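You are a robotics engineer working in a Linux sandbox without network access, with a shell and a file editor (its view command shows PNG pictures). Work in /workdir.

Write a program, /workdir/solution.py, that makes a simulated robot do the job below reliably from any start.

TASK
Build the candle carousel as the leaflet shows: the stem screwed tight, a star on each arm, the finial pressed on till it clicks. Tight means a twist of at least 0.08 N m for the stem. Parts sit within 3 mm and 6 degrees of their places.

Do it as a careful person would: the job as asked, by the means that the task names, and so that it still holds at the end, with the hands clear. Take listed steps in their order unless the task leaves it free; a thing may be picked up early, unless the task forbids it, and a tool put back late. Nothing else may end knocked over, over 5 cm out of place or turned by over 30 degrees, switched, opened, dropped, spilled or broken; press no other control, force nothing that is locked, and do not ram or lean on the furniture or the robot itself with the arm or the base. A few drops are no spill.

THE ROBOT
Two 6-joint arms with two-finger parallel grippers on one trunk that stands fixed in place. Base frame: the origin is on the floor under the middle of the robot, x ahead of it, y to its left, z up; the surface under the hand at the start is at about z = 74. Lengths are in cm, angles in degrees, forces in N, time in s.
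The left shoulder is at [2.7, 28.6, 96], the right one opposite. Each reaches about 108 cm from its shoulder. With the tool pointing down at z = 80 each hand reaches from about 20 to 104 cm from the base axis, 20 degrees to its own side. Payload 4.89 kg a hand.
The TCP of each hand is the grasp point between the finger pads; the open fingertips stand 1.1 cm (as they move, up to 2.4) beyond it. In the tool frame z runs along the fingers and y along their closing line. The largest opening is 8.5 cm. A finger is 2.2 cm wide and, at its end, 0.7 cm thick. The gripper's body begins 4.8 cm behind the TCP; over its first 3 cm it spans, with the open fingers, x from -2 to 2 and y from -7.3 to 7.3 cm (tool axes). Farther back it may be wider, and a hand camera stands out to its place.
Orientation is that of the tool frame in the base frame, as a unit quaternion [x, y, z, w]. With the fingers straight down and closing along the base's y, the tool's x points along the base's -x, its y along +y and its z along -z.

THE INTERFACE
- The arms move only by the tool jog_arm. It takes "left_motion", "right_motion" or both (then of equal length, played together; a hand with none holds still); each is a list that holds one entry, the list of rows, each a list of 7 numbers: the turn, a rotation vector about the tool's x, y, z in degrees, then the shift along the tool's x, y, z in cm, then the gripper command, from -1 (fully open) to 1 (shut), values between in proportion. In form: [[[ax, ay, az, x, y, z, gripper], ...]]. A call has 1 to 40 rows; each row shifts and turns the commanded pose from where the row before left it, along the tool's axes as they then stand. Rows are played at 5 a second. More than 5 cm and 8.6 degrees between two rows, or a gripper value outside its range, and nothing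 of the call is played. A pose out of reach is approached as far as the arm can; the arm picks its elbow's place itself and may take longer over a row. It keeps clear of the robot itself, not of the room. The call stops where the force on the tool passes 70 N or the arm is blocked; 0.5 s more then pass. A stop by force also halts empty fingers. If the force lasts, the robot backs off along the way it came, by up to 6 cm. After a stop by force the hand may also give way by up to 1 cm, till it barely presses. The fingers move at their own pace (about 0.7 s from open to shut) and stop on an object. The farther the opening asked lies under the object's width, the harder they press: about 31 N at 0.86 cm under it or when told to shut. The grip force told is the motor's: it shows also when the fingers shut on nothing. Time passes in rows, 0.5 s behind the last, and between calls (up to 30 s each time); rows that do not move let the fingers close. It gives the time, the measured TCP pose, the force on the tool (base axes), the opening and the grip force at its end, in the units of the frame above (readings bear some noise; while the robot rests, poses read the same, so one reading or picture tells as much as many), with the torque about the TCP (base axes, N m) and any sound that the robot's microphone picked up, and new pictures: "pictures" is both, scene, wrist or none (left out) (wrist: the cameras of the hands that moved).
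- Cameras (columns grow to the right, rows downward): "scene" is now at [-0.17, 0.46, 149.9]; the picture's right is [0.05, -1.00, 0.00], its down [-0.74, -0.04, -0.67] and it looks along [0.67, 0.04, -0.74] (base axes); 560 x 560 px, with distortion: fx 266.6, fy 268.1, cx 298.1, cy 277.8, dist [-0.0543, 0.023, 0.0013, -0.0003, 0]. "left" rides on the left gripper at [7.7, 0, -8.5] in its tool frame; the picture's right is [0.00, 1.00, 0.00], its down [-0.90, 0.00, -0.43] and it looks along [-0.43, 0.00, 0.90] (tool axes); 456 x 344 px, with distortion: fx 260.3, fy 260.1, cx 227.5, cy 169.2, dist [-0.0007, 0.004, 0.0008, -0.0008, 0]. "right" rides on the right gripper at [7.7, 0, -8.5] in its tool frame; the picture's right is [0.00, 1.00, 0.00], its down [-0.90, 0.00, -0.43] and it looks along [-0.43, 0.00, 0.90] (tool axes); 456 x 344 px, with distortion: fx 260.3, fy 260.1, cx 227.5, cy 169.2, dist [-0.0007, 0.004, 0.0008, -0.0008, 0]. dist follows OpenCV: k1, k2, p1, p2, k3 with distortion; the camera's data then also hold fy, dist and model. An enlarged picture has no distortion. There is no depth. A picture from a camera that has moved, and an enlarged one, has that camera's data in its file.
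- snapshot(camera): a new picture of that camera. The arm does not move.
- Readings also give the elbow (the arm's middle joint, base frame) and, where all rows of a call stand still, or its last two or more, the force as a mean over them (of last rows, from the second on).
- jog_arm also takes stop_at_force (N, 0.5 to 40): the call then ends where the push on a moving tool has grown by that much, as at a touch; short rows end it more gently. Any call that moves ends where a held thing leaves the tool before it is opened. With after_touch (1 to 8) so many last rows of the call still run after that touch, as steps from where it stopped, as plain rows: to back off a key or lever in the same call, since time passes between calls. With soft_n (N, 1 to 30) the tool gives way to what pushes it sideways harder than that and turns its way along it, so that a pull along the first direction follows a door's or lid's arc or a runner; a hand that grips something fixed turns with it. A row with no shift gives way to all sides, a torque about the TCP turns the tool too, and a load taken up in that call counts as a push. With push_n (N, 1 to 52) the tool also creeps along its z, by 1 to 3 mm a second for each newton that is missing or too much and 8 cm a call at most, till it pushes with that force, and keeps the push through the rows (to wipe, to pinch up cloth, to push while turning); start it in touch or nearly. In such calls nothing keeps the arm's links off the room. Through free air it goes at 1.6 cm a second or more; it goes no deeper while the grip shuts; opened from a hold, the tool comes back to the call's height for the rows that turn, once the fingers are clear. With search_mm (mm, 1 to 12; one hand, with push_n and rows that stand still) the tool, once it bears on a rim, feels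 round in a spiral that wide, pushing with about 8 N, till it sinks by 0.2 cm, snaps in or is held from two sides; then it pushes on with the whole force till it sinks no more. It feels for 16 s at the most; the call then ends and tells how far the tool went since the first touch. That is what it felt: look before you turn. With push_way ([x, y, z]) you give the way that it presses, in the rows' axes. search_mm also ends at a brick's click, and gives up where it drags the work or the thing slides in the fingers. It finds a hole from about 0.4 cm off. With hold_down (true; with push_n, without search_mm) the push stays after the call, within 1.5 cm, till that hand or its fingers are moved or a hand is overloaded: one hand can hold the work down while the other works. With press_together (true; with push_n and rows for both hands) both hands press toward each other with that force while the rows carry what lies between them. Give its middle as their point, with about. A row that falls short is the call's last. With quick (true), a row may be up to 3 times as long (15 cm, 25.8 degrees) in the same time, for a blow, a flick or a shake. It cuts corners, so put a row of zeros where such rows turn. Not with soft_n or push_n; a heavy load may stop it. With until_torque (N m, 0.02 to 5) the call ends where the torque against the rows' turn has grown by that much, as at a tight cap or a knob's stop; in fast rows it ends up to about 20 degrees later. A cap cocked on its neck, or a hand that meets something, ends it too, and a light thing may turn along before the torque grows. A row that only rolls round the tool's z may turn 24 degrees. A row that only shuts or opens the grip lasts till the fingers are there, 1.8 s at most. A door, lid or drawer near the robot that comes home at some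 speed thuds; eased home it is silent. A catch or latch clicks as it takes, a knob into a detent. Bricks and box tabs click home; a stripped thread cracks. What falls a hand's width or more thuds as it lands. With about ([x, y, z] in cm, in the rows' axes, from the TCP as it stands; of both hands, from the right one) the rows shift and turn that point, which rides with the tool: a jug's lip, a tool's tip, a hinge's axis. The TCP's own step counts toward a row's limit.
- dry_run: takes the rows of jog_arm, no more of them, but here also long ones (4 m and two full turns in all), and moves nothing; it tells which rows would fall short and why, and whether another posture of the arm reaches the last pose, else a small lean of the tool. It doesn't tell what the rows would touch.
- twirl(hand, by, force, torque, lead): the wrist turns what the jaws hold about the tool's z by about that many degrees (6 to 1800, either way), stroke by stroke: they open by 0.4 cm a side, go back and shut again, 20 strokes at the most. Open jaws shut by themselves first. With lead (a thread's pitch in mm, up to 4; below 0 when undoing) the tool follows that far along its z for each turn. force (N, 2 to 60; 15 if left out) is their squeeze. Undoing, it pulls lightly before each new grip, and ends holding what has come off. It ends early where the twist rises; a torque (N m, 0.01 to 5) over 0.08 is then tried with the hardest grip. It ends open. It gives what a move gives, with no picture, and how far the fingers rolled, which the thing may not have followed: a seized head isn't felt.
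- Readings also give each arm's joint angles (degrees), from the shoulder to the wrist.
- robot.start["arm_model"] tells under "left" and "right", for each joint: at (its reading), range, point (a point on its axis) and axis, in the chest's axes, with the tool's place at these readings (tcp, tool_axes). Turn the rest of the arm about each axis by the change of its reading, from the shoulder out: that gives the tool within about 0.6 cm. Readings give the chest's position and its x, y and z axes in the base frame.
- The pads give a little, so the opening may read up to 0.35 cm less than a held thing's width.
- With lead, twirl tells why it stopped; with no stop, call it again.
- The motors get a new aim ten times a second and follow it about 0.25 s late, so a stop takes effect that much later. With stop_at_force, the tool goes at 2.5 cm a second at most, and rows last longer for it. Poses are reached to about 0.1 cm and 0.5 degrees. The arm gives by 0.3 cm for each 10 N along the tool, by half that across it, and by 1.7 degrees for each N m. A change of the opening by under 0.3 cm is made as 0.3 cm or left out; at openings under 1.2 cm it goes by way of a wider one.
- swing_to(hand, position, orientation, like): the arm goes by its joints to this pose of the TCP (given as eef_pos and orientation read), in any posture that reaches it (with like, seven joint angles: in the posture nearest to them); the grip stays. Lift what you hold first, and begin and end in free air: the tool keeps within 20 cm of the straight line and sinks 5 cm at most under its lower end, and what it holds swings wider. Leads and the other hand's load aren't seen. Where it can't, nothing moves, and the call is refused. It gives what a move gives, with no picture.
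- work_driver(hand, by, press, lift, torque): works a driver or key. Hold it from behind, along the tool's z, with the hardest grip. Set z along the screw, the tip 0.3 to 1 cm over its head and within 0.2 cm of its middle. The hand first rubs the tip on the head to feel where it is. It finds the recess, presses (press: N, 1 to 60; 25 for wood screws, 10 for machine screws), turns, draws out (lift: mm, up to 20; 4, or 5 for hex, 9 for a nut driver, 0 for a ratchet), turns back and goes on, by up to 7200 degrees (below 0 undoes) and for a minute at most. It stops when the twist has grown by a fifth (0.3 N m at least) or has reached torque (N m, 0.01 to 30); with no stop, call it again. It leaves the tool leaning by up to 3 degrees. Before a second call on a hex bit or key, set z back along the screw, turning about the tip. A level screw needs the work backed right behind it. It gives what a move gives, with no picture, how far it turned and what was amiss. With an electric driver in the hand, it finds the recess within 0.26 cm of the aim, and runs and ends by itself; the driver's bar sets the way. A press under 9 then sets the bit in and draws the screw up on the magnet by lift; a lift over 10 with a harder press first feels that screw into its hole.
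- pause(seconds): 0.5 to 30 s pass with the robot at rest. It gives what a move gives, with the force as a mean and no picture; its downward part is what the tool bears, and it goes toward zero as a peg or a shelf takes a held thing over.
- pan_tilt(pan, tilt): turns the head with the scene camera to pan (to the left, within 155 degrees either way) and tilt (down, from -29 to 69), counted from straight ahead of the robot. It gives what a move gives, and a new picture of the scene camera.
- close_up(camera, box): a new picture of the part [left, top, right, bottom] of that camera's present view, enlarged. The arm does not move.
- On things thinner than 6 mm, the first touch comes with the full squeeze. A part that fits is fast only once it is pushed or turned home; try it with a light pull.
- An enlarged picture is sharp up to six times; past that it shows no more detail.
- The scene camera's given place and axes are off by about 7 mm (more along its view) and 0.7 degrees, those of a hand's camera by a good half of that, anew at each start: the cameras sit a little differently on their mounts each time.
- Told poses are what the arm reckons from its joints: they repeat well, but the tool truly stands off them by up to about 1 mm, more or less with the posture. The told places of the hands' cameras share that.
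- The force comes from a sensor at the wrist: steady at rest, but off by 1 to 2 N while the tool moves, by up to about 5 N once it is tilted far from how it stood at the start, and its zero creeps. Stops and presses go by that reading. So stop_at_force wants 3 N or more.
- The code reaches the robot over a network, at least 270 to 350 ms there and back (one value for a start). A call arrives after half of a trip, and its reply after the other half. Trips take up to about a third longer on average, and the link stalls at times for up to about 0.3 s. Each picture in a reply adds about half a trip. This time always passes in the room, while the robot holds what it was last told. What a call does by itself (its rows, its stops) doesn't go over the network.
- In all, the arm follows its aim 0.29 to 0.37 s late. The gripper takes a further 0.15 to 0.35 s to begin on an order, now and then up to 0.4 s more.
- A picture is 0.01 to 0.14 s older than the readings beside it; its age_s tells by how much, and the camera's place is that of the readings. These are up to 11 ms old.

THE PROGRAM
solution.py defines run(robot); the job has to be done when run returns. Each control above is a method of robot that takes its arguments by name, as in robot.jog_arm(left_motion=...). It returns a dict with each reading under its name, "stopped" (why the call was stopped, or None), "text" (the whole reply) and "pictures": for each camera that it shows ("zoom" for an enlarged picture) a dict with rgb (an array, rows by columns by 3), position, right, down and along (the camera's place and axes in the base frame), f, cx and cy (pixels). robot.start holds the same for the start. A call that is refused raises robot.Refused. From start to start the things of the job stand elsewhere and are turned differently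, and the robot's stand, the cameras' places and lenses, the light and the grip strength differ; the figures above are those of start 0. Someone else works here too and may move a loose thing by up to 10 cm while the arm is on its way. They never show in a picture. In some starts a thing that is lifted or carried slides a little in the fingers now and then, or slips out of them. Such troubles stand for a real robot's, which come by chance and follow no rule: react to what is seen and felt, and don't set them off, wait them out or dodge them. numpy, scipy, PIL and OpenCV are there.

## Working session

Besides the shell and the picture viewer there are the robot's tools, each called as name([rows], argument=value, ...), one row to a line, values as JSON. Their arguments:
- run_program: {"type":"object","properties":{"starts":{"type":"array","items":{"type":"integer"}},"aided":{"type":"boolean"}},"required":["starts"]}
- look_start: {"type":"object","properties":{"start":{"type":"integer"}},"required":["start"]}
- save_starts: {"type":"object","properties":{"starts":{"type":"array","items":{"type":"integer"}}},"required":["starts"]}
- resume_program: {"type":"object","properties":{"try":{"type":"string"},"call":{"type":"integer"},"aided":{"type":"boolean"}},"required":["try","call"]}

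Start 0 reads:
time: 0.0
left_eef_pos: [53.51, 16.62, 106.62]
left_orientation: [0.0, 1.0, 0.0, 0.0]
left_wrist_force: [0.0, 0.0, 0.0]
left_torque: [0.0, 0.0, 0.0]
left_finger_gap: 8.51
left_grip_force: 0.0
left_joint angles: [13.7, 5.0, 0.0, 96.1, 101.1, 90.0, 13.7]
left_elbow: [9.39, 40.41, 138.3]
right_eef_pos: [60.49, -25.63, 106.42]
right_orientation: [0.0, 1.0, 0.0, 0.0]
right_wrist_force: [0.0, 0.0, 0.0]
right_torque: [0.0, 0.0, 0.0]
right_finger_gap: 8.51
right_grip_force: 0.0
right_joint angles: [3.1, 9.2, 0.0, 91.6, 100.8, 90.0, 3.1]
right_elbow: [12.71, -40.9, 137.99]
chest position: [0.01, -0.01, 96.0]
chest axes: [[1.0, -0.0004, 0.0], [0.0004, 1.0, 0.0], [0.0, 0.0, 1.0]]
head pan, tilt: [3.1, 47.9]
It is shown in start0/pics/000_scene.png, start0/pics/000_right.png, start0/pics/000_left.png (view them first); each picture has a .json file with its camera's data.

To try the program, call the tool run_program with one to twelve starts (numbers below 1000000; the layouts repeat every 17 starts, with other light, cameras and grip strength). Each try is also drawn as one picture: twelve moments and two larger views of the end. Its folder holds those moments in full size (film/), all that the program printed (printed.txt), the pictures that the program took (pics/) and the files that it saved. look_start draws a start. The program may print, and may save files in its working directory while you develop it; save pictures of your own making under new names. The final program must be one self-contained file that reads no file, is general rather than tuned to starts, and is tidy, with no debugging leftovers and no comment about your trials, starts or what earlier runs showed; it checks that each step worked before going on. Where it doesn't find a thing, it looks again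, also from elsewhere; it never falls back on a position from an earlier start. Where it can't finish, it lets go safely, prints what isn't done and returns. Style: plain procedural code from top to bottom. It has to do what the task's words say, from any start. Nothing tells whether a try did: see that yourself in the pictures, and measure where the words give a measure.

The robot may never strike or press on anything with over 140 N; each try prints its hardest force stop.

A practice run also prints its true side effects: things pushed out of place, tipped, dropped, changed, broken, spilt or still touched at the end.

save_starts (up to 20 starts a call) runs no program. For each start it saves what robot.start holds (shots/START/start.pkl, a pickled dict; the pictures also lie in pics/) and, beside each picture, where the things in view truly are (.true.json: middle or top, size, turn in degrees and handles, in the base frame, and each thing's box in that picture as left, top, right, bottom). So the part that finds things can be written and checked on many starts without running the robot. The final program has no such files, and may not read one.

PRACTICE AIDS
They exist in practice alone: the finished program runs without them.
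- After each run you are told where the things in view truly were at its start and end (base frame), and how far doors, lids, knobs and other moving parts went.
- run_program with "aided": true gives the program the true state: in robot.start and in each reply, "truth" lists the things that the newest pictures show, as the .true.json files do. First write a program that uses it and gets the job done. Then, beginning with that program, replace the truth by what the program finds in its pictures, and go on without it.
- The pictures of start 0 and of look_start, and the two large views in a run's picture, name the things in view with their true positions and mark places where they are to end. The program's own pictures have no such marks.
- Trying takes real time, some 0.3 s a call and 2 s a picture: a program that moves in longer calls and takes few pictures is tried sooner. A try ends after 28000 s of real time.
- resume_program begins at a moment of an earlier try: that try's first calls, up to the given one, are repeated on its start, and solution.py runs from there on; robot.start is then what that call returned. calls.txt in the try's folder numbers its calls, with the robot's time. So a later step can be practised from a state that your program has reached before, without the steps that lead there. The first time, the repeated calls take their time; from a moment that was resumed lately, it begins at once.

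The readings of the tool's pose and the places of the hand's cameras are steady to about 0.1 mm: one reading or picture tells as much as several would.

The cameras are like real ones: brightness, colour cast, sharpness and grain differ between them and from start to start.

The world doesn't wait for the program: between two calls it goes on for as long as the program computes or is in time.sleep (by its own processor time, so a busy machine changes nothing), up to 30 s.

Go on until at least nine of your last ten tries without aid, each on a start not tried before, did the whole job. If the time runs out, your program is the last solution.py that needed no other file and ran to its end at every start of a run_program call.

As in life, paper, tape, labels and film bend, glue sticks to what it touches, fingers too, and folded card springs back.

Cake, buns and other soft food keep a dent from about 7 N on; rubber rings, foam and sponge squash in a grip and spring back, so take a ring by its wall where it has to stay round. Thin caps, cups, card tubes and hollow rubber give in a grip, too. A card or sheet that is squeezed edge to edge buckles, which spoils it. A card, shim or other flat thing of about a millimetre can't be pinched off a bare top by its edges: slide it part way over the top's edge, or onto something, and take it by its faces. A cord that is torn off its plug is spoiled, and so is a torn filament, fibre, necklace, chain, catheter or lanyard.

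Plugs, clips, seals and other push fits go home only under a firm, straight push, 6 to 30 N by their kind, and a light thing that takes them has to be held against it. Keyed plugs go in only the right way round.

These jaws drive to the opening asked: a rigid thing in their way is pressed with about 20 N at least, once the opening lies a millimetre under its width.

```bash
cd /workdir; ls -laR . | head -50; cat start0/pics/*.json; nproc; free -g; python3 -c "import cv2, scipy, numpy; print(cv2.__version__, scipy.__version__, numpy.__version__)"; pip list 2>/dev/null
```

```text
.:
total 16
drwxr-xr-x  4 agent agent 4096 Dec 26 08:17 .
drwxr-xr-x 22 root  root  4096 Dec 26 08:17 ..
drwxr-xr-x  2 agent agent 4096 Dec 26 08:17 pics
drwxr-xr-x  3 agent agent 4096 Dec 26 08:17 start0

./pics:
total 8
drwxr-xr-x 2 agent agent 4096 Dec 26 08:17 .
drwxr-xr-x 4 agent agent 4096 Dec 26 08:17 ..

./start0:
total 12
drwxr-xr-x 3 agent agent 4096 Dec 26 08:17 .
drwxr-xr-x 4 agent agent 4096 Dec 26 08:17 ..
drwxr-xr-x 2 agent agent 4096 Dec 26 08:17 pics

./start0/pics:
total 892
drwxr-xr-x 2 agent agent   4096 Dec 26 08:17 .
drwxr-xr-x 3 agent agent   4096 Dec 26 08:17 ..
-rw-r--r-- 1 agent agent    273 Jan  1  1970 000_left.json
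-rw-r--r-- 1 agent agent 193627 Jan  1  1970 000_left.png
-rw-r--r-- 1 agent agent    269 Jan  1  1970 000_right.json
-rw-r--r-- 1 agent agent 242139 Jan  1  1970 000_right.png
-rw-r--r-- 1 agent agent    271 Jan  1  1970 000_scene.json
-rw-r--r-- 1 agent agent 450383 Jan  1  1970 000_scene.png
{"position": [45.78, 16.62, 115.05], "right": [0.0015, 1.0, -0.0011], "down": [0.9032, -0.0009, 0.4292], "along": [0.4292, -0.0017, -0.9032], "f": 260.3, "cx": 227.5, "cy": 169.2, "fy": 260.1, "dist": [-0.0007, 0.004, 0.0008, -0.0008, 0], "model": "radial", "age_s": 0.028}{"position": [52.86, -25.7, 114.9], "right": [0.0017, 1.0, 0.0003], "down": [0.903, -0.0017, 0.4297], "along": [0.4297, -0.0005, -0.903], "f": 260.3, "cx": 227.5, "cy": 169.2, "fy": 260.1, "dist": [-0.0007, 0.004, 0.0008, -0.0008, 0], "model": "radial", "age_s": 0.047}{"position": [-0.17, 0.46, 149.9], "right": [0.0532, -0.9986, 0.0], "down": [-0.7404, -0.0394, -0.671], "along": [0.6701, 0.0357, -0.7414], "f": 266.6, "cx": 298.1, "cy": 277.8, "fy": 268.1, "dist": [-0.0543, 0.023, 0.0013, -0.0003, 0], "model": "radial", "age_s": 0.052}2
               total        used        free      shared  buff/cache   available
Mem:               3           0           3           0           0           3
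Swap:              0           0           0
4.12.0 1.16.1 2.3.5
```

View /workdir/start0/pics/000_scene.png

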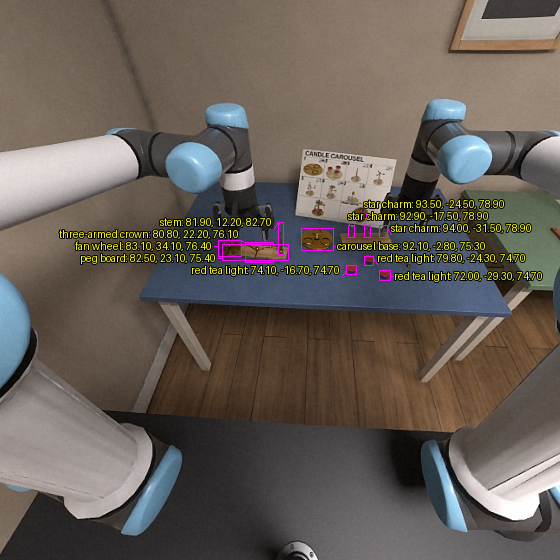

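View /workdir/start0/pics/000_right.png

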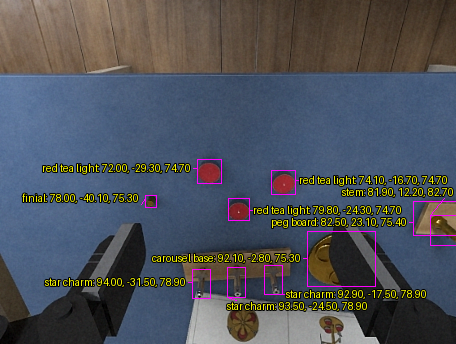

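View /workdir/start0/pics/000_left.png

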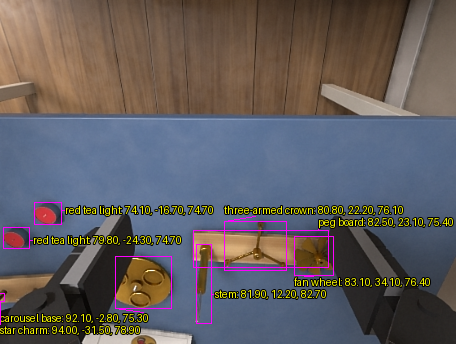

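save_starts(starts=[0,1,2,3,4,5,6,7,8,9,10,11,12,13,14,15,16])

```text
shots/0: start.pkl, pics/000_scene.true.json, pics/000_right.true.json, pics/000_left.true.json
shots/1: start.pkl, pics/000_scene.true.json, pics/000_right.true.json, pics/000_left.true.json
shots/2: start.pkl, pics/000_scene.true.json, pics/000_right.true.json, pics/000_left.true.json
shots/3: start.pkl, pics/000_scene.true.json, pics/000_right.true.json, pics/000_left.true.json
shots/4: start.pkl, pics/000_scene.true.json, pics/000_right.true.json, pics/000_left.true.json
shots/5: start.pkl, pics/000_scene.true.json, pics/000_right.true.json, pics/000_left.true.json
shots/6: start.pkl, pics/000_scene.true.json, pics/000_right.true.json, pics/000_left.true.json
shots/7: start.pkl, pics/000_scene.true.json, pics/000_right.true.json, pics/000_left.true.json
shots/8: start.pkl, pics/000_scene.true.json, pics/000_right.true.json, pics/000_left.true.json
shots/9: start.pkl, pics/000_scene.true.json, pics/000_right.true.json, pics/000_left.true.json
shots/10: start.pkl, pics/000_scene.true.json, pics/000_right.true.json, pics/000_left.true.json
shots/11: start.pkl, pics/000_scene.true.json, pics/000_right.true.json, pics/000_left.true.json
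shots/12: start.pkl, pics/000_scene.true.json, pics/000_right.true.json, pics/000_left.true.json
shots/13: start.pkl, pics/000_scene.true.json, pics/000_right.true.json, pics/000_left.true.json
shots/14: start.pkl, pics/000_scene.true.json, pics/000_right.true.json, pics/000_left.true.json
shots/15: start.pkl, pics/000_scene.true.json, pics/000_right.true.json, pics/000_left.true.json
shots/16: start.pkl, pics/000_scene.true.json, pics/000_right.true.json, pics/000_left.true.json
```

```bash
cd /workdir; cat > solution.py <<'EOF'
import numpy as np, cv2
def run(robot):
    print(robot.start.keys())
    for k,v in robot.start.items():
        if k!='pictures': print(k, v)
    r = robot.close_up(camera="scene", box=[290,135,400,245])
    print(r['text']); print({k:(v if k!='rgb' else v.shape) for k,v in r['pictures']['zoom'].items()})
    r = robot.close_up(camera="scene", box=[210,190,310,290])
    r = robot.close_up(camera="scene", box=[300,200,400,300])
    r = robot.close_up(camera="left", box=[185,200,345,330])
    r = robot.close_up(camera="right", box=[180,240,300,330])
EOF
```

```text
(no output)
```

run_program(starts=[0], aided=true)

```text
start 0: the program ran to its end; ended at 2 s after 5 calls; force stops 0; side effects: none; picture: runs/002_start0/film.png
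truly, at the start (base frame, cm): carousel base middle [92.1, -2.8, 75.3], turned -89.0 degrees; red tea light middle [74.1, -16.7, 74.7], turned 152.0 degrees; red tea light middle [79.8, -24.3, 74.7], turned -152.0 degrees; red tea light middle [72.0, -29.3, 74.7], turned 176.0 degrees; three-armed crown middle [80.8, 22.2, 76.1], turned -93.0 degrees; star charm middle [92.9, -17.5, 78.9], turned -175.0 degrees; star charm middle [93.5, -24.5, 78.9], turned -175.0 degrees; star charm middle [94.0, -31.5, 78.9], turned -175.0 degrees; fan wheel middle [83.1, 34.1, 76.4], turned -93.0 degrees; stem middle [81.9, 12.2, 82.7], turned 177.0 degrees; finial middle [78.0, -40.1, 75.3], turned 167.0 degrees; peg board middle [82.5, 23.1, 75.4], turned -93.0 degrees
truly, at the end (base frame, cm): carousel base middle [92.1, -2.8, 75.3], turned -89.0 degrees; red tea light middle [74.1, -16.7, 74.7], turned 152.0 degrees; red tea light middle [79.8, -24.3, 74.7], turned -152.0 degrees; red tea light middle [72.0, -29.3, 74.7], turned 176.0 degrees; three-armed crown middle [80.8, 22.2, 76.1], turned -93.0 degrees; star charm middle [92.9, -17.5, 78.9], turned -175.0 degrees; star charm middle [93.5, -24.5, 78.9], turned -175.0 degrees; star charm middle [94.0, -31.5, 78.9], turned -175.0 degrees; fan wheel middle [83.1, 34.1, 76.4], turned -93.0 degrees; stem middle [81.9, 12.2, 82.7], turned 177.0 degrees; finial middle [78.0, -40.1, 75.3], turned 167.0 degrees; peg board middle [82.5, 23.1, 75.4], turned -93.0 degrees
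76.1, 81.7]}, {'name': 'star charm', 'centre': [93.5, -24.5, 78.9], 'size': [1.6, 3.4, 5.6], 'yaw': -175.0, 'tilt': 0, 'foot_top_z': [76.1, 81.7]}, {'name': 'star charm', 'centre': [94.0, -31.5, 78.9], 'size': [1.6, 3.4, 5.6], 'yaw': -175.0, 'tilt': 0, 'foot_top_z': [76.1, 81.7]}, {'name': 'fan wheel', 'centre': [83.1, 34.1, 76.4], 'size': [9.6, 9.6, 2.4], 'yaw': -93.0, 'tilt': 0, 'foot_top_z': [75.2, 77.6]}, {'name': 'stem', 'centre': [81.9, 12.2, 82.7], 'size': [2.2, 2.2, 15.1], 'yaw': 177.0, 'tilt': 0, 'foot_top_z': [75.2, 90.3]}, {'name': 'finial', 'centre': [78.0, -40.1, 75.3], 'size': [1.5, 1.5, 2.6], 'yaw': 167.0, 'tilt': 0, 'foot_top_z': [74.0, 76.6]}, {'name': 'peg board', 'centre': [82.5, 23.1, 75.4], 'size': [27.0, 7.0, 2.8], 'yaw': -93.0, 'tilt': 0, 'foot_top_z': [74.0, 76.8]}]
arm_model {'left': {'at': [13.68, 4.98, 0.0, 96.09, 101.05, 89.96, 13.67], 'range': [[-170.0, 170.0], [-95.0, 112.0], [0.0, 0.0], [2.0, 164.0], [-66.0, 273.0], [-170.0, 170.0], [-175.0, 175.0]], 'point': [[6.0, 42.0, 0.0], [2.74, 28.59, 0.0], [2.74, 28.59, 0.0], [9.42, 40.45, 42.34], [46.8, 31.35, 34.81], [43.79, 19.01, 34.81], [53.51, 16.64, 24.81]], 'axis': [[0.0, 0.0, -1.0], [0.2365, 0.9716, 0.0], [0.0, 0.0, 0.0], [0.2365, 0.9716, 0.0], [-0.2365, -0.9716, 0.0], [0.9716, -0.2365, -0.0003], [0.0005, 0.0006, 1.0]], 'slides': [False, False, False, False, False, False, False], 'tcp': [53.5, 16.63, 10.6], 'tool_axes': [[-1.0, 0.0002, 0.0005], [0.0002, 1.0, -0.0006], [-0.0005, -0.0006, -1.0]]}, 'right': {'at': [3.1, 9.18, 0.0, 91.6, 100.81, 89.97, 3.12], 'range': [[-170.0, 170.0], [-95.0, 112.0], [0.0, 0.0], [2.0, 164.0], [-66.0, 273.0], [-170.0, 170.0], [-175.0, 175.0]], 'point': [[6.0, -42.0, 0.0], [5.25, -28.22, 0.0], [5.25, -28.22, 0.0], [12.73, -40.93, 41.96], [51.19, -38.85, 34.62],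 [50.5, -26.17, 34.62], [60.49, -25.62, 24.63]], 'axis': [[0.0, 0.0, 1.0], [-0.0541, 0.9985, 0.0], [0.0, 0.0, 0.0], [-0.0541, 0.9985, 0.0], [0.0541, -0.9985, 0.0], [-0.9985, -0.0541, -0.0004], [0.0004, 0.0006, -1.0]], 'slides': [False, False, False, False, False, False, False], 'tcp': [60.49, -25.62, 10.42], 'tool_axes': [[-1.0, 0.0004, -0.0004], [0.0004, 1.0, 0.0006], [0.0004, 0.0006, -1.0]]}}
4.97 times; it has an f, cx and cy of its own
{'position': array([ -0.17,   0.46, 149.9 ]), 'right': array([ 0.0536, -0.9986,  0.    ]), 'down': array([-0.7404, -0.0398, -0.671 ]), 'along': array([ 0.6701,  0.036 , -0.7414]), 'f': 1325.7, 'cx': 41.3, 'cy': 722.2, 'age_s': 0.053, 'rgb': (560, 560, 3)}
```

```bash
cd /workdir; ls -R runs | head -50; cat runs/002_start0/printed.txt | head -30 | cut -c1-2500; cat runs/002_start0/calls.txt; cat shots/0/pics/000_right.true.json
```

```text
runs:
002_start0

runs/002_start0:
calls.txt
film
film.png
pics
printed.txt
solution.py

runs/002_start0/film:
00_0s.png
01_0s.png
02_0s.png
03_0s.png
04_0s.png
05_0s.png
06_2s.png
07_2s.png
08_2s.png
09_2s.png
10_2s.png
11_2s.png

runs/002_start0/pics:
000_left.json
000_left.png
000_right.json
000_right.png
000_scene.json
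000_scene.png
001_zoom.json
001_zoom.png
002_zoom.json
002_zoom.png
003_zoom.json
003_zoom.png
004_zoom.json
004_zoom.png
005_zoom.json
005_zoom.png
dict_keys(['stopped', 'text', 'time', 'left_eef_pos', 'left_orientation', 'left_wrist_force', 'left_torque', 'left_finger_gap', 'left_grip_force', 'left_joint angles', 'left_elbow', 'right_eef_pos', 'right_orientation', 'right_wrist_force', 'right_torque', 'right_finger_gap', 'right_grip_force', 'right_joint angles', 'right_elbow', 'chest position', 'chest axes', 'head pan, tilt', 'truth', 'pictures', 'arm_model'])
stopped None
text time: 0.0
left_eef_pos: [53.51, 16.62, 106.62]
left_orientation: [0.0, 1.0, 0.0, 0.0]
left_wrist_force: [0.0, 0.0, 0.0]
left_torque: [0.0, 0.0, 0.0]
left_finger_gap: 8.51
left_grip_force: 0.0
left_joint angles: [13.7, 5.0, 0.0, 96.1, 101.1, 90.0, 13.7]
left_elbow: [9.39, 40.41, 138.3]
right_eef_pos: [60.49, -25.63, 106.42]
right_orientation: [0.0, 1.0, 0.0, 0.0]
right_wrist_force: [0.0, 0.0, 0.0]
right_torque: [0.0, 0.0, 0.0]
right_finger_gap: 8.51
right_grip_force: 0.0
right_joint angles: [3.1, 9.2, 0.0, 91.6, 100.8, 90.0, 3.1]
right_elbow: [12.71, -40.9, 137.99]
chest position: [0.01, -0.01, 96.0]
chest axes: [[1.0, -0.0004, 0.0], [0.0004, 1.0, 0.0], [0.0, 0.0, 1.0]]
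head pan, tilt: [3.1, 47.9]
time 0.0
left_eef_pos [53.51, 16.62, 106.62]
left_orientation [0.0, 1.0, 0.0, 0.0]
left_wrist_force [0.0, 0.0, 0.0]
left_torque [0.0, 0.0, 0.0]
left_finger_gap 8.51
left_grip_force 0.0
left_joint angles [13.7, 5.0, 0.0, 96.1, 101.1, 90.0, 13.7]
1 0.2 s close_up
2 0.7 s close_up
3 1.2 s close_up
4 1.6 s close_up
5 2.1 s close_up
{"time_s": 0.0, "things": [{"name": "carousel base", "centre": [92.1, -2.8, 75.3], "size": [14.2, 14.2, 2.7], "yaw": -89.0, "tilt": 0, "foot_top_z": [74.0, 76.7], "box": [307, 231, 375, 286]}, {"name": "red tea light", "centre": [74.1, -16.7, 74.7], "size": [3.8, 3.8, 1.5], "yaw": 152.0, "tilt": 0, "foot_top_z": [74.0, 75.5], "box": [271, 170, 295, 194]}, {"name": "red tea light", "centre": [79.8, -24.3, 74.7], "size": [3.8, 3.8, 1.5], "yaw": -152.0, "tilt": 0, "foot_top_z": [74.0, 75.5], "box": [228, 198, 249, 220]}, {"name": "red tea light", "centre": [72.0, -29.3, 74.7], "size": [3.8, 3.8, 1.5], "yaw": 176.0, "tilt": 0, "foot_top_z": [74.0, 75.5], "box": [197, 159, 221, 183]}, {"name": "three-armed crown", "centre": [80.8, 22.2, 76.1], "size": [12.3, 10.8, 1.8], "yaw": -93.0, "tilt": 0, "foot_top_z": [75.2, 77.0]}, {"name": "star charm", "centre": [92.9, -17.5, 78.9], "size": [1.6, 3.4, 5.6], "yaw": -175.0, "tilt": 0, "foot_top_z": [76.1, 81.7], "box": [264, 265, 282, 294]}, {"name": "star charm", "centre": [93.5, -24.5, 78.9], "size": [1.6, 3.4, 5.6], "yaw": -175.0, "tilt": 0, "foot_top_z": [76.1, 81.7], "box": [227, 267, 245, 297]}, {"name": "star charm", "centre": [94.0, -31.5, 78.9], "size": [1.6, 3.4, 5.6], "yaw": -175.0, "tilt": 0, "foot_top_z": [76.1, 81.7], "box": [192, 269, 210, 298]}, {"name": "fan wheel", "centre": [83.1, 34.1, 76.4], "size": [9.6, 9.6, 2.4], "yaw": -93.0, "tilt": 0, "foot_top_z": [75.2, 77.6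]}, {"name": "stem", "centre": [81.9, 12.2, 82.7], "size": [2.2, 2.2, 15.1], "yaw": 177.0, "tilt": 0, "foot_top_z": [75.2, 90.3], "box": [430, 215, 458, 245]}, {"name": "finial", "centre": [78.0, -40.1, 75.3], "size": [1.5, 1.5, 2.6], "yaw": 167.0, "tilt": 0, "foot_top_z": [74.0, 76.6], "box": [145, 195, 156, 207]}, {"name": "peg board", "centre": [82.5, 23.1, 75.4], "size": [27.0, 7.0, 2.8], "yaw": -93.0, "tilt": 0, "foot_top_z": [74.0, 76.8], "box": [413, 201, 458, 235]}]}
```

View /workdir/runs/002_start0/film.png

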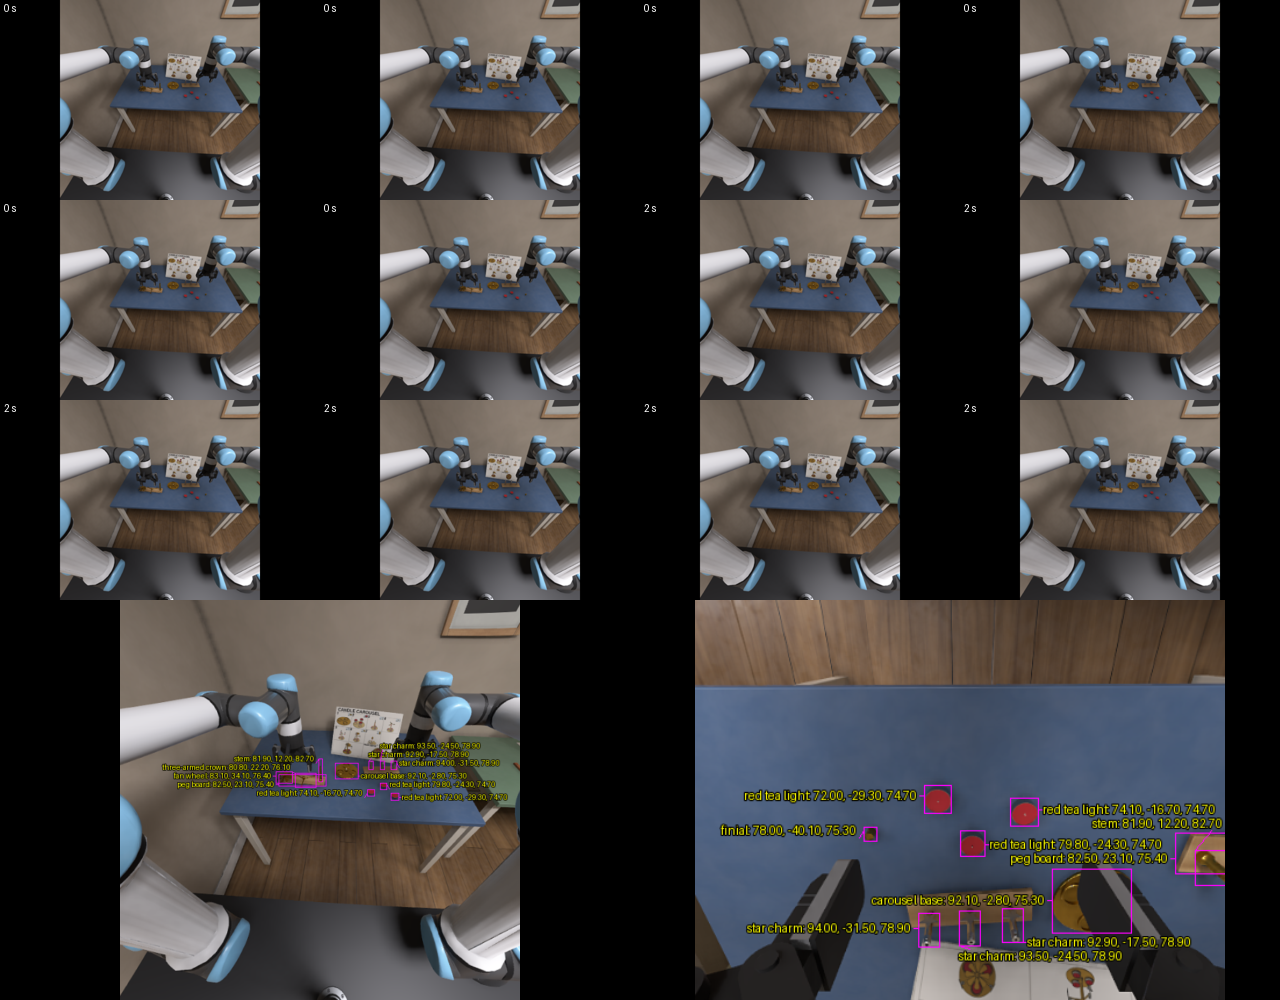

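View /workdir/runs/002_start0/pics/001_zoom.png

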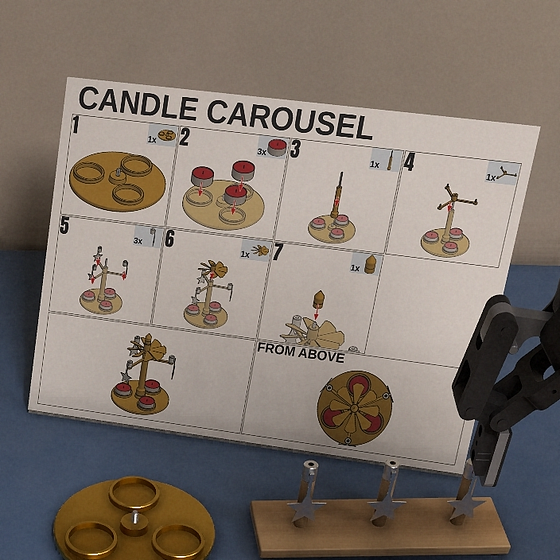

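```bash
cd /workdir; mkdir -p v; cat > mont.py <<'EOF'
import sys, cv2, numpy as np
def montage(ims, cols, out=None, h=None):
    if h: ims=[cv2.resize(i,(int(i.shape[1]*h/i.shape[0]),h),interpolation=cv2.INTER_AREA if h<i.shape[0] else cv2.INTER_CUBIC) for i in ims]
    H=max(i.shape[0] for i in ims); W=max(i.shape[1] for i in ims)
    rows=(len(ims)+cols-1)//cols
    M=np.zeros((rows*H,cols*W,3),np.uint8)
    for k,i in enumerate(ims):
        M[k//cols*H:k//cols*H+i.shape[0],k%cols*W:k%cols*W+i.shape[1]]=i
    if out: cv2.imwrite(out,M)
    return M
if __name__=='__main__':
    out=sys.argv[1]; cols=int(sys.argv[2]); h=int(sys.argv[3])
    ims=[]
    for f in sys.argv[4:]:
        i=cv2.imread(f); cv2.putText(i,f.split('/')[-1][:-4],(3,14),0,0.45,(0,255,0),1); ims.append(i)
    montage(ims,cols,out,h or None)
EOF
python3 mont.py v/a.png 2 0 runs/002_start0/pics/00[2-5]_zoom.png
python3 - <<'EOF'
import json,glob
for s in range(17):
    T={}
    L=[]
    for c in ['scene','left','right']:
        for t in json.load(open(f'/workdir/shots/{s}/pics/000_{c}.true.json'))['things']:
            k=(t['name'],tuple(t['centre']))
            if k not in T: T[k]=t
    print(s, '; '.join(f"{t['name'].replace('three-armed ','').replace('carousel ','').replace(' charm','').replace(' tea light','')} {t['centre'][0]:.0f},{t['centre'][1]:.0f},{t['centre'][2]:.1f} y{t['yaw']:.0f}" for t in T.values()))
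    print('     ', {t['name'][-6:]:t['size'] for t in T.values()})
EOF
```

```text
0 base 92,-3,75.3 y-89; red 74,-17,74.7 y152; red 80,-24,74.7 y-152; red 72,-29,74.7 y176; crown 81,22,76.1 y-93; star 93,-18,78.9 y-175; star 94,-24,78.9 y-175; star 94,-32,78.9 y-175; fan wheel 83,34,76.4 y-93; stem 82,12,82.7 y177; finial 78,-40,75.3 y167; peg board 82,23,75.4 y-93
      {'l base': [14.2, 14.2, 2.7], ' light': [3.8, 3.8, 1.5], ' crown': [12.3, 10.8, 1.8], ' charm': [1.6, 3.4, 5.6], ' wheel': [9.6, 9.6, 2.4], 'stem': [2.2, 2.2, 15.1], 'finial': [1.5, 1.5, 2.6], ' board': [27.0, 7.0, 2.8]}
1 base 88,-5,75.3 y-94; red 72,-14,74.7 y173; red 85,-19,74.7 y-149; red 84,-29,74.7 y174; crown 90,23,76.1 y-111; star 94,-19,78.9 y180; star 94,-26,78.9 y180; star 94,-33,78.9 y180; fan wheel 95,34,76.4 y-111; stem 88,14,82.7 y159; finial 94,-42,75.3 y-171
      {'l base': [14.2, 14.2, 2.7], ' light': [3.8, 3.8, 1.5], ' crown': [12.3, 10.8, 1.8], ' charm': [1.6, 3.4, 5.6], ' wheel': [9.6, 9.6, 2.4], 'stem': [2.2, 2.2, 15.1], 'finial': [1.5, 1.5, 2.6]}
2 base 88,-8,75.3 y-76; red 74,-14,74.7 y-162; red 76,-25,74.7 y169; red 84,-35,74.7 y169; crown 92,25,76.1 y-102; star 94,-24,78.9 y-169; star 95,-31,78.9 y-169; star 97,-38,78.9 y-169; fan wheel 96,36,76.4 y-102; stem 92,15,82.7 y168; finial 76,-43,75.3 y159; star stand 96,-31,77.6 y-79
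      {'l base': [14.2, 14.2, 2.7], ' light': [3.8, 3.8, 1.5], ' crown': [12.3, 10.8, 1.8], ' charm': [1.6, 3.4, 5.6], ' wheel': [9.6, 9.6, 2.4], 'stem': [2.2, 2.2, 15.1], 'finial': [1.5, 1.5, 2.6], ' stand': [22.0, 7.0, 7.3]}
3 base 86,-4,75.3 y-65; red 76,-19,74.7 y153; red 76,-26,74.7 y164; red 76,-37,74.7 y-145; crown 89,24,76.1 y-64; star 95,-28,78.9 y167; star 93,-34,78.9 y167; star 92,-41,78.9 y167; fan wheel 86,36,76.4 y-64; stem 95,16,82.7 y-154; finial 71,-31,75.3 y-178
      {'l base': [14.2, 14.2, 2.7], ' light': [3.8, 3.8, 1.5], ' crown': [12.3, 10.8, 1.8], ' charm': [1.6, 3.4, 5.6], ' wheel': [9.6, 9.6, 2.4], 'stem': [2.2, 2.2, 15.1], 'finial': [1.5, 1.5, 2.6]}
4 base 89,-4,75.3 y-77; red 72,-15,74.7 y-145; red 81,-28,74.7 y-163; red 71,-32,74.7 y154; crown 82,21,76.1 y-100; star 95,-22,78.9 y177; star 95,-29,78.9 y177; star 94,-36,78.9 y177; fan wheel 86,33,76.4 y-100; stem 82,11,82.7 y170; finial 87,-46,75.3 y148; peg board 84,22,75.4 y-100; star stand 95,-29,77.6 y-93
      {'l base': [14.2, 14.2, 2.7], ' light': [3.8, 3.8, 1.5], ' crown': [12.3, 10.8, 1.8], ' charm': [1.6, 3.4, 5.6], ' wheel': [9.6, 9.6, 2.4], 'stem': [2.2, 2.2, 15.1], 'finial': [1.5, 1.5, 2.6], ' board': [27.0, 7.0, 2.8], ' stand': [22.0, 7.0, 7.3]}
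5 base 89,-5,75.3 y-83; red 73,-10,74.7 y165; red 73,-24,74.7 y178; red 81,-32,74.7 y-180; crown 76,21,76.1 y-96; star 91,-23,78.9 y-178; star 92,-30,78.9 y-178; star 92,-37,78.9 y-178; fan wheel 78,32,76.4 y-96; stem 76,11,82.7 y174; finial 79,-44,75.3 y157; peg board 77,22,75.4 y-96; star stand 92,-30,77.6 y-88
      {'l base': [14.2, 14.2, 2.7], ' light': [3.8, 3.8, 1.5], ' crown': [12.3, 10.8, 1.8], ' charm': [1.6, 3.4, 5.6], ' wheel': [9.6, 9.6, 2.4], 'stem': [2.2, 2.2, 15.1], 'finial': [1.5, 1.5, 2.6], ' board': [27.0, 7.0, 2.8], ' stand': [22.0, 7.0, 7.3]}
6 base 87,-4,75.3 y-65; red 82,-18,74.7 y-161; red 77,-24,74.7 y-174; red 84,-25,74.7 y-158; crown 83,20,76.1 y-96; star 94,-29,78.9 y-175; star 94,-36,78.9 y-175; star 95,-43,78.9 y-175; fan wheel 86,32,76.4 y-96; stem 83,10,82.7 y174; finial 77,-29,75.3 y168; peg board 84,21,75.4 y-96; star stand 95,-36,77.6 y-85
      {'l base': [14.2, 14.2, 2.7], ' light': [3.8, 3.8, 1.5], ' crown': [12.3, 10.8, 1.8], ' charm': [1.6, 3.4, 5.6], ' wheel': [9.6, 9.6, 2.4], 'stem': [2.2, 2.2, 15.1], 'finial': [1.5, 1.5, 2.6], ' board': [27.0, 7.0, 2.8], ' stand': [22.0, 7.0, 7.3]}
7 base 89,-6,75.3 y-114; red 76,-14,74.7 y-155; red 83,-27,74.7 y-168; red 74,-35,74.7 y165; crown 90,23,76.1 y-66; star 94,-21,78.9 y-179; star 94,-28,78.9 y-179; star 94,-35,78.9 y-179; fan wheel 87,35,76.4 y-66; stem 96,15,82.7 y-156; finial 89,-42,75.3 y153; peg board 92,25,75.4 y-66; star stand 94,-28,77.6 y-89
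      {'l base': [14.2, 14.2, 2.7], ' light': [3.8, 3.8, 1.5], ' crown': [12.3, 10.8, 1.8], ' charm': [1.6, 3.4, 5.6], ' wheel': [9.6, 9.6, 2.4], 'stem': [2.2, 2.2, 15.1], 'finial': [1.5, 1.5, 2.6], ' board': [27.0, 7.0, 2.8], ' stand': [22.0, 7.0, 7.3]}
8 base 85,-5,75.3 y-91; red 79,-19,74.7 y173; red 86,-27,74.7 y165; red 71,-22,74.7 y-149; crown 91,24,76.1 y-114; star 99,-23,78.9 y166; star 97,-30,78.9 y166; star 96,-36,78.9 y166; fan wheel 98,34,76.4 y-114; stem 88,14,82.7 y156; finial 85,-43,75.3 y-173; peg board 93,24,75.4 y-114
      {'l base': [14.2, 14.2, 2.7], ' light': [3.8, 3.8, 1.5], ' crown': [12.3, 10.8, 1.8], ' charm': [1.6, 3.4, 5.6], ' wheel': [9.6, 9.6, 2.4], 'stem': [2.2, 2.2, 15.1], 'finial': [1.5, 1.5, 2.6], ' board': [27.0, 7.0, 2.8]}
9 base 89,-8,75.3 y-90; red 74,-16,74.7 y-153; red 84,-27,74.7 y150; red 75,-27,74.7 y-150; crown 90,20,76.1 y-66; star 95,-22,78.9 y178; star 95,-28,78.9 y178; star 94,-36,78.9 y178; fan wheel 86,31,76.4 y-66; stem 95,11,82.7 y-156; finial 81,-45,75.3 y-179; peg board 91,21,75.4 y-66
      {'l base': [14.2, 14.2, 2.7], ' light': [3.8, 3.8, 1.5], ' crown': [12.3, 10.8, 1.8], ' charm': [1.6, 3.4, 5.6], ' wheel': [9.6, 9.6, 2.4], 'stem': [2.2, 2.2, 15.1], 'finial': [1.5, 1.5, 2.6], ' board': [27.0, 7.0, 2.8]}
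10 base 91,-8,75.3 y-89; red 75,-12,74.7 y-170; red 84,-23,74.7 y166; red 84,-35,74.7 y169; crown 77,20,76.1 y-65; star 93,-27,78.9 y-179; star 93,-34,78.9 y-179; star 93,-41,78.9 y-179; fan wheel 74,32,76.4 y-65; stem 83,12,82.7 y-155; finial 79,-34,75.3 y-165; peg board 78,22,75.4 y-65
      {'l base': [14.2, 14.2, 2.7], ' light': [3.8, 3.8, 1.5], ' crown': [12.3, 10.8, 1.8], ' charm': [1.6, 3.4, 5.6], ' wheel': [9.6, 9.6, 2.4], 'stem': [2.2, 2.2, 15.1], 'finial': [1.5, 1.5, 2.6], ' board': [27.0, 7.0, 2.8]}
11 base 86,-6,75.3 y-57; red 80,-21,74.7 y169; red 77,-29,74.7 y170; red 85,-40,74.7 y-172; crown 88,19,76.1 y-101; star 93,-24,78.9 y-178; star 94,-31,78.9 y-178; star 94,-38,78.9 y-178; fan wheel 92,31,76.4 y-101; stem 88,9,82.7 y169; finial 79,-41,75.3 y169; peg board 90,20,75.4 y-101
      {'l base': [14.2, 14.2, 2.7], ' light': [3.8, 3.8, 1.5], ' crown': [12.3, 10.8, 1.8], ' charm': [1.6, 3.4, 5.6], ' wheel': [9.6, 9.6, 2.4], 'stem': [2.2, 2.2, 15.1], 'finial': [1.5, 1.5, 2.6], ' board': [27.0, 7.0, 2.8]}
12 base 90,-6,75.3 y-65; red 82,-20,74.7 y159; red 77,-27,74.7 y-174; red 77,-37,74.7 y-148; crown 83,24,76.1 y-91; star 92,-21,78.9 y-169; star 93,-28,78.9 y-169; star 94,-35,78.9 y-169; fan wheel 84,36,76.4 y-91; stem 84,14,82.7 y179; finial 89,-43,75.3 y-155; peg board 84,25,75.4 y-91
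      {'l base': [14.2, 14.2, 2.7], ' light': [3.8, 3.8, 1.5], ' crown': [12.3, 10.8, 1.8], ' charm': [1.6, 3.4, 5.6], ' wheel': [9.6, 9.6, 2.4], 'stem': [2.2, 2.2, 15.1], 'finial': [1.5, 1.5, 2.6], ' board': [27.0, 7.0, 2.8]}
13 base 86,-4,75.3 y-69; red 72,-10,74.7 y-161; red 78,-27,74.7 y143; red 82,-36,74.7 y158; crown 89,24,76.1 y-101; star 94,-26,78.9 y-175; star 95,-33,78.9 y-175; star 95,-40,78.9 y-175; fan wheel 93,36,76.4 y-101; stem 89,14,82.7 y169; finial 85,-46,75.3 y152; peg board 91,25,75.4 y-101; star stand 95,-33,77.6 y-85
      {'l base': [14.2, 14.2, 2.7], ' light': [3.8, 3.8, 1.5], ' crown': [12.3, 10.8, 1.8], ' charm': [1.6, 3.4, 5.6], ' wheel': [9.6, 9.6, 2.4], 'stem': [2.2, 2.2, 15.1], 'finial': [1.5, 1.5, 2.6], ' board': [27.0, 7.0, 2.8], ' stand': [22.0, 7.0, 7.3]}
14 base 90,-8,75.3 y-100; red 76,-20,74.7 y174; red 87,-26,74.7 y166; red 88,-32,74.7 y164; crown 77,23,76.1 y-113; star 97,-28,78.9 y177; star 97,-35,78.9 y177; star 96,-42,78.9 y177; fan wheel 83,34,76.4 y-113; stem 74,14,82.7 y157; finial 75,-37,75.3 y-153; peg board 79,24,75.4 y-113; star stand 97,-35,77.6 y-93
      {'l base': [14.2, 14.2, 2.7], ' light': [3.8, 3.8, 1.5], ' crown': [12.3, 10.8, 1.8], ' charm': [1.6, 3.4, 5.6], ' wheel': [9.6, 9.6, 2.4], 'stem': [2.2, 2.2, 15.1], 'finial': [1.5, 1.5, 2.6], ' board': [27.0, 7.0, 2.8], ' stand': [22.0, 7.0, 7.3]}
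15 base 87,-7,75.3 y-73; red 76,-20,74.7 y-170; red 80,-28,74.7 y171; red 72,-34,74.7 y157; crown 83,19,76.1 y-103; star 92,-24,78.9 y180; star 92,-31,78.9 y180; star 92,-38,78.9 y180; fan wheel 87,30,76.4 y-103; stem 82,9,82.7 y167; finial 88,-46,75.3 y-157; peg board 84,20,75.4 y-103; star stand 92,-31,77.6 y-90
      {'l base': [14.2, 14.2, 2.7], ' light': [3.8, 3.8, 1.5], ' crown': [12.3, 10.8, 1.8], ' charm': [1.6, 3.4, 5.6], ' wheel': [9.6, 9.6, 2.4], 'stem': [2.2, 2.2, 15.1], 'finial': [1.5, 1.5, 2.6], ' board': [27.0, 7.0, 2.8], ' stand': [22.0, 7.0, 7.3]}
16 base 91,-9,75.3 y-92; red 75,-12,74.7 y-145; red 80,-28,74.7 y171; red 84,-21,74.7 y163; crown 84,22,76.1 y-119; star 98,-24,78.9 y167; star 97,-31,78.9 y167; star 95,-38,78.9 y167; fan wheel 91,32,76.4 y-119; stem 80,13,82.7 y151; finial 98,-46,75.3 y-160; peg board 86,22,75.4 y-119; star stand 97,-31,77.6 y-103
      {'l base': [14.2, 14.2, 2.7], ' light': [3.8, 3.8, 1.5], ' crown': [12.3, 10.8, 1.8], ' charm': [1.6, 3.4, 5.6], ' wheel': [9.6, 9.6, 2.4], 'stem': [2.2, 2.2, 15.1], 'finial': [1.5, 1.5, 2.6], ' board': [27.0, 7.0, 2.8], ' stand': [22.0, 7.0, 7.3]}
```

View /workdir/v/a.png

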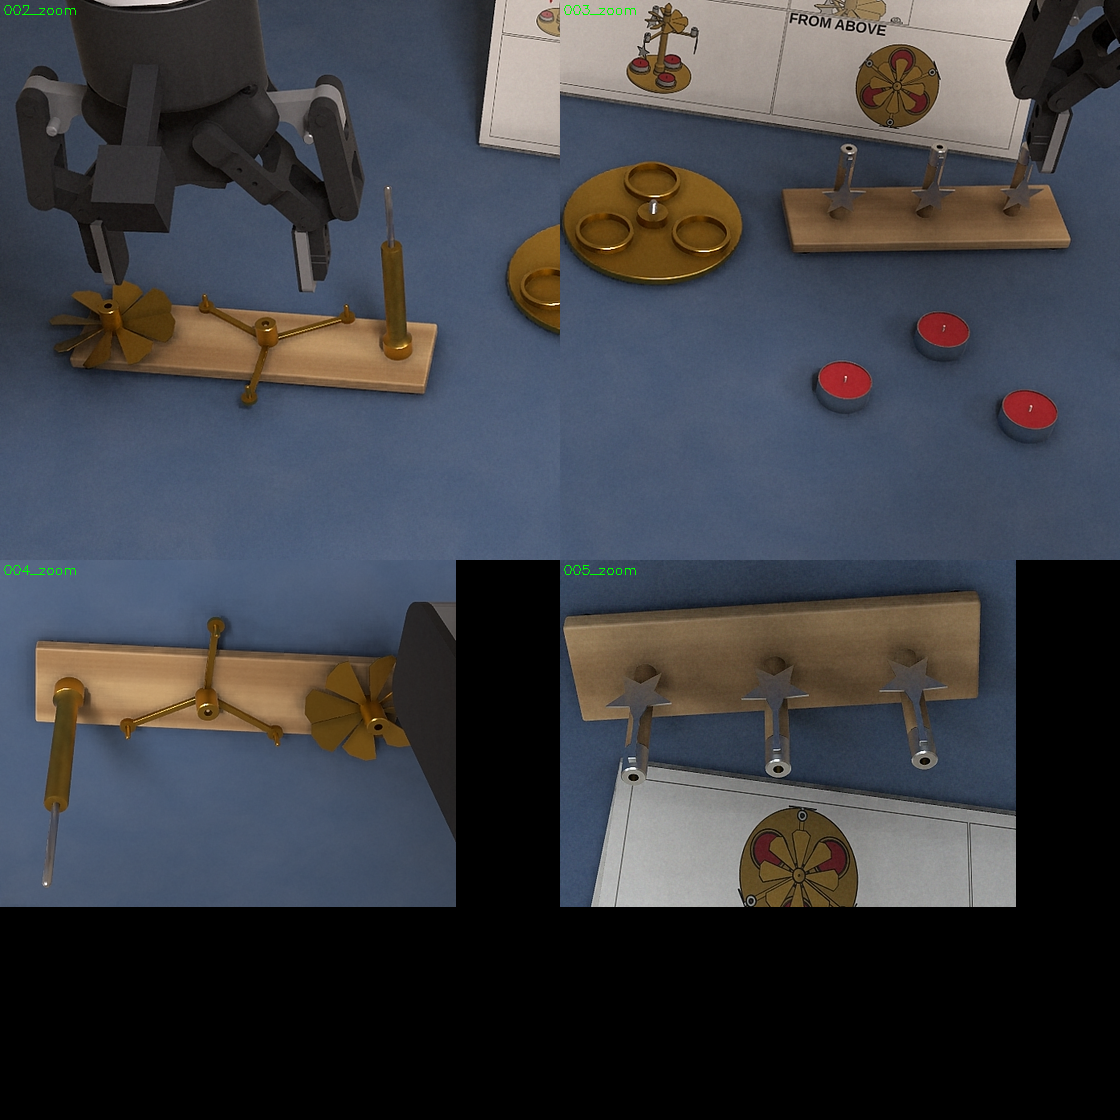

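```bash
cd /workdir; python3 - <<'EOF'
import pickle,cv2,numpy as np
from mont import montage
ims=[];L=[];R=[]
for s in range(17):
    d=pickle.load(open(f'shots/{s}/start.pkl','rb'))
    p=d['pictures']
    i=p['scene']['rgb'][:,:,::-1][110:330,150:450].copy()
    cv2.putText(i,str(s),(3,14),0,0.5,(0,255,0),1)
    ims.append(i)
    L.append(p['left']['rgb'][:,:,::-1]);R.append(p['right']['rgb'][:,:,::-1])
    print(s,d['left_eef_pos'],d['right_eef_pos'],d['left_orientation'],d['right_orientation'],d['head pan, tilt'],d['chest position'],p['scene']['position'],p['scene']['f'],p['left']['f'],p['left']['rgb'].shape,p['scene']['rgb'].shape)
print(p['left'].keys())
montage(ims,5,'v/a.png')
montage(L,4,'v/b.png',240)
montage(R,4,'v/c.png',240)
EOF
```

```text
0 [53.51, 16.62, 106.62] [60.49, -25.63, 106.42] [0.0, 1.0, 0.0, 0.0] [0.0, 1.0, 0.0, 0.0] [3.1, 47.9] [0.01, -0.01, 96.0] [ -0.17   0.46 149.9 ] 266.6 260.3 (344, 456, 3) (560, 560, 3)
1 [51.09, 23.11, 102.53] [56.14, -27.47, 100.76] [-0.001, 1.0, 0.0, -0.001] [0.001, 1.0, 0.0, 0.0] [-8.9, 54.1] [0.02, -0.01, 95.99] [ -0.92  -1.2  149.01] 244.2 260.3 (344, 456, 3) (560, 560, 3)
2 [54.57, 12.8, 100.79] [63.76, -34.84, 102.05] [0.0, 1.0, 0.0, 0.0] [0.0, 1.0, 0.0, 0.0] [-4.8, 40.3] [0.02, 0.02, 95.98] [  0.47  -0.75 151.06] 318.5 260.3 (344, 456, 3) (560, 560, 3)
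3 [54.23, 14.24, 108.27] [57.16, -27.04, 104.52] [-0.001, 1.0, 0.001, 0.0] [0.0, 1.0, 0.0, 0.0] [1.1, 39.3] [-0.0, -0.0, 96.0] [  0.57   0.17 151.21] 271.2 260.3 (344, 456, 3) (560, 560, 3)
4 [65.2, 19.97, 101.44] [66.86, -28.72, 108.03] [0.0, 1.0, 0.0, 0.0] [0.0, 1.0, 0.0, 0.0] [-2.4, 42.1] [0.01, -0.0, 96.0] [  0.35  -0.37 150.78] 236.0 260.3 (344, 456, 3) (560, 560, 3)
5 [58.34, 19.28, 98.33] [66.15, -44.5, 106.26] [0.001, 1.0, 0.0, 0.0] [0.001, 1.0, 0.0, -0.001] [-2.2, 46.2] [0.03, -0.01, 95.98] [-1.0000e-02 -3.3000e-01  1.5014e+02] 320.9 260.3 (344, 456, 3) (560, 560, 3)
6 [58.87, 25.74, 101.56] [64.29, -38.68, 108.08] [0.0, 1.0, 0.0, 0.0] [0.0, 1.0, -0.001, 0.0] [-5.0, 33.8] [-0.01, -0.0, 96.0] [  0.91  -0.83 152.11] 300.4 260.3 (344, 456, 3) (560, 560, 3)
7 [60.49, 17.79, 97.71] [64.77, -40.28, 105.8] [0.0, 1.0, 0.0, 0.001] [0.0, 1.0, 0.0, -0.001] [-0.4, 43.6] [-0.01, 0.01, 95.99] [ 2.3000e-01 -5.0000e-02  1.5054e+02] 282.8 260.3 (344, 456, 3) (560, 560, 3)
8 [67.11, 26.44, 105.53] [56.46, -25.59, 108.45] [0.001, 1.0, 0.0, 0.0] [0.001, 1.0, 0.0, 0.0] [2.2, 34.1] [0.0, 0.0, 95.99] [  0.93   0.37 152.07] 295.6 260.3 (344, 456, 3) (560, 560, 3)
9 [62.86, 21.03, 108.45] [61.03, -39.83, 106.15] [0.0, 1.0, 0.0, 0.001] [0.0, 1.0, 0.0, 0.0] [0.6, 41.3] [-0.01, -0.01, 96.0] [4.2000e-01 1.0000e-01 1.5089e+02] 250.3 260.3 (344, 456, 3) (560, 560, 3)
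10 [67.61, 27.98, 99.84] [55.72, -34.71, 103.28] [0.0, 1.0, 0.0, 0.0] [0.0, 1.0, 0.0, 0.001] [6.1, 46.4] [-0.0, -0.01, 96.01] [-6.0000e-02  9.0000e-01  1.5011e+02] 299.0 260.3 (344, 456, 3) (560, 560, 3)
11 [52.01, 20.99, 97.86] [56.12, -32.75, 107.13] [0.0, 1.0, -0.001, 0.0] [0.001, 1.0, 0.0, 0.0] [5.8, 41.5] [0.01, -0.0, 95.99] [  0.36   0.91 150.86] 261.2 260.3 (344, 456, 3) (560, 560, 3)
12 [52.76, 18.91, 99.93] [49.79, -25.69, 105.21] [0.0, 1.0, 0.0, 0.0] [0.001, 1.0, 0.0, 0.0] [5.8, 32.4] [-0.01, -0.0, 96.01] [  0.98   0.98 152.36] 276.8 260.3 (344, 456, 3) (560, 560, 3)
13 [66.5, 16.32, 103.2] [61.21, -33.55, 99.02] [0.001, 1.0, 0.0, 0.0] [0.001, 1.0, 0.0, 0.0] [2.5, 33.4] [0.01, 0.01, 95.99] [  0.96   0.41 152.17] 278.3 260.3 (344, 456, 3) (560, 560, 3)
14 [65.73, 27.59, 101.84] [68.0, -30.74, 106.83] [0.0, 1.0, -0.001, 0.0] [0.0, 1.0, 0.0, 0.0] [2.5, 43.4] [-0.0, 0.0, 96.0] [  0.24   0.39 150.57] 284.2 260.3 (344, 456, 3) (560, 560, 3)
15 [59.83, 19.97, 104.87] [57.23, -33.88, 100.43] [0.0, 1.0, 0.0, 0.0] [-0.001, 1.0, 0.0, -0.001] [-6.4, 53.0] [-0.01, -0.01, 96.0] [ -0.75  -0.88 149.17] 250.7 260.3 (344, 456, 3) (560, 560, 3)
16 [59.55, 15.92, 101.36] [68.4, -37.17, 99.37] [0.001, 1.0, -0.001, 0.0] [0.0, 1.0, -0.001, 0.0] [-1.2, 41.5] [-0.01, -0.01, 96.02] [  0.4   -0.2  150.87] 237.3 260.3 (344, 456, 3) (560, 560, 3)
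dict_keys(['position', 'right', 'down', 'along', 'f', 'cx', 'cy', 'fy', 'dist', 'model', 'age_s', 'rgb'])
```

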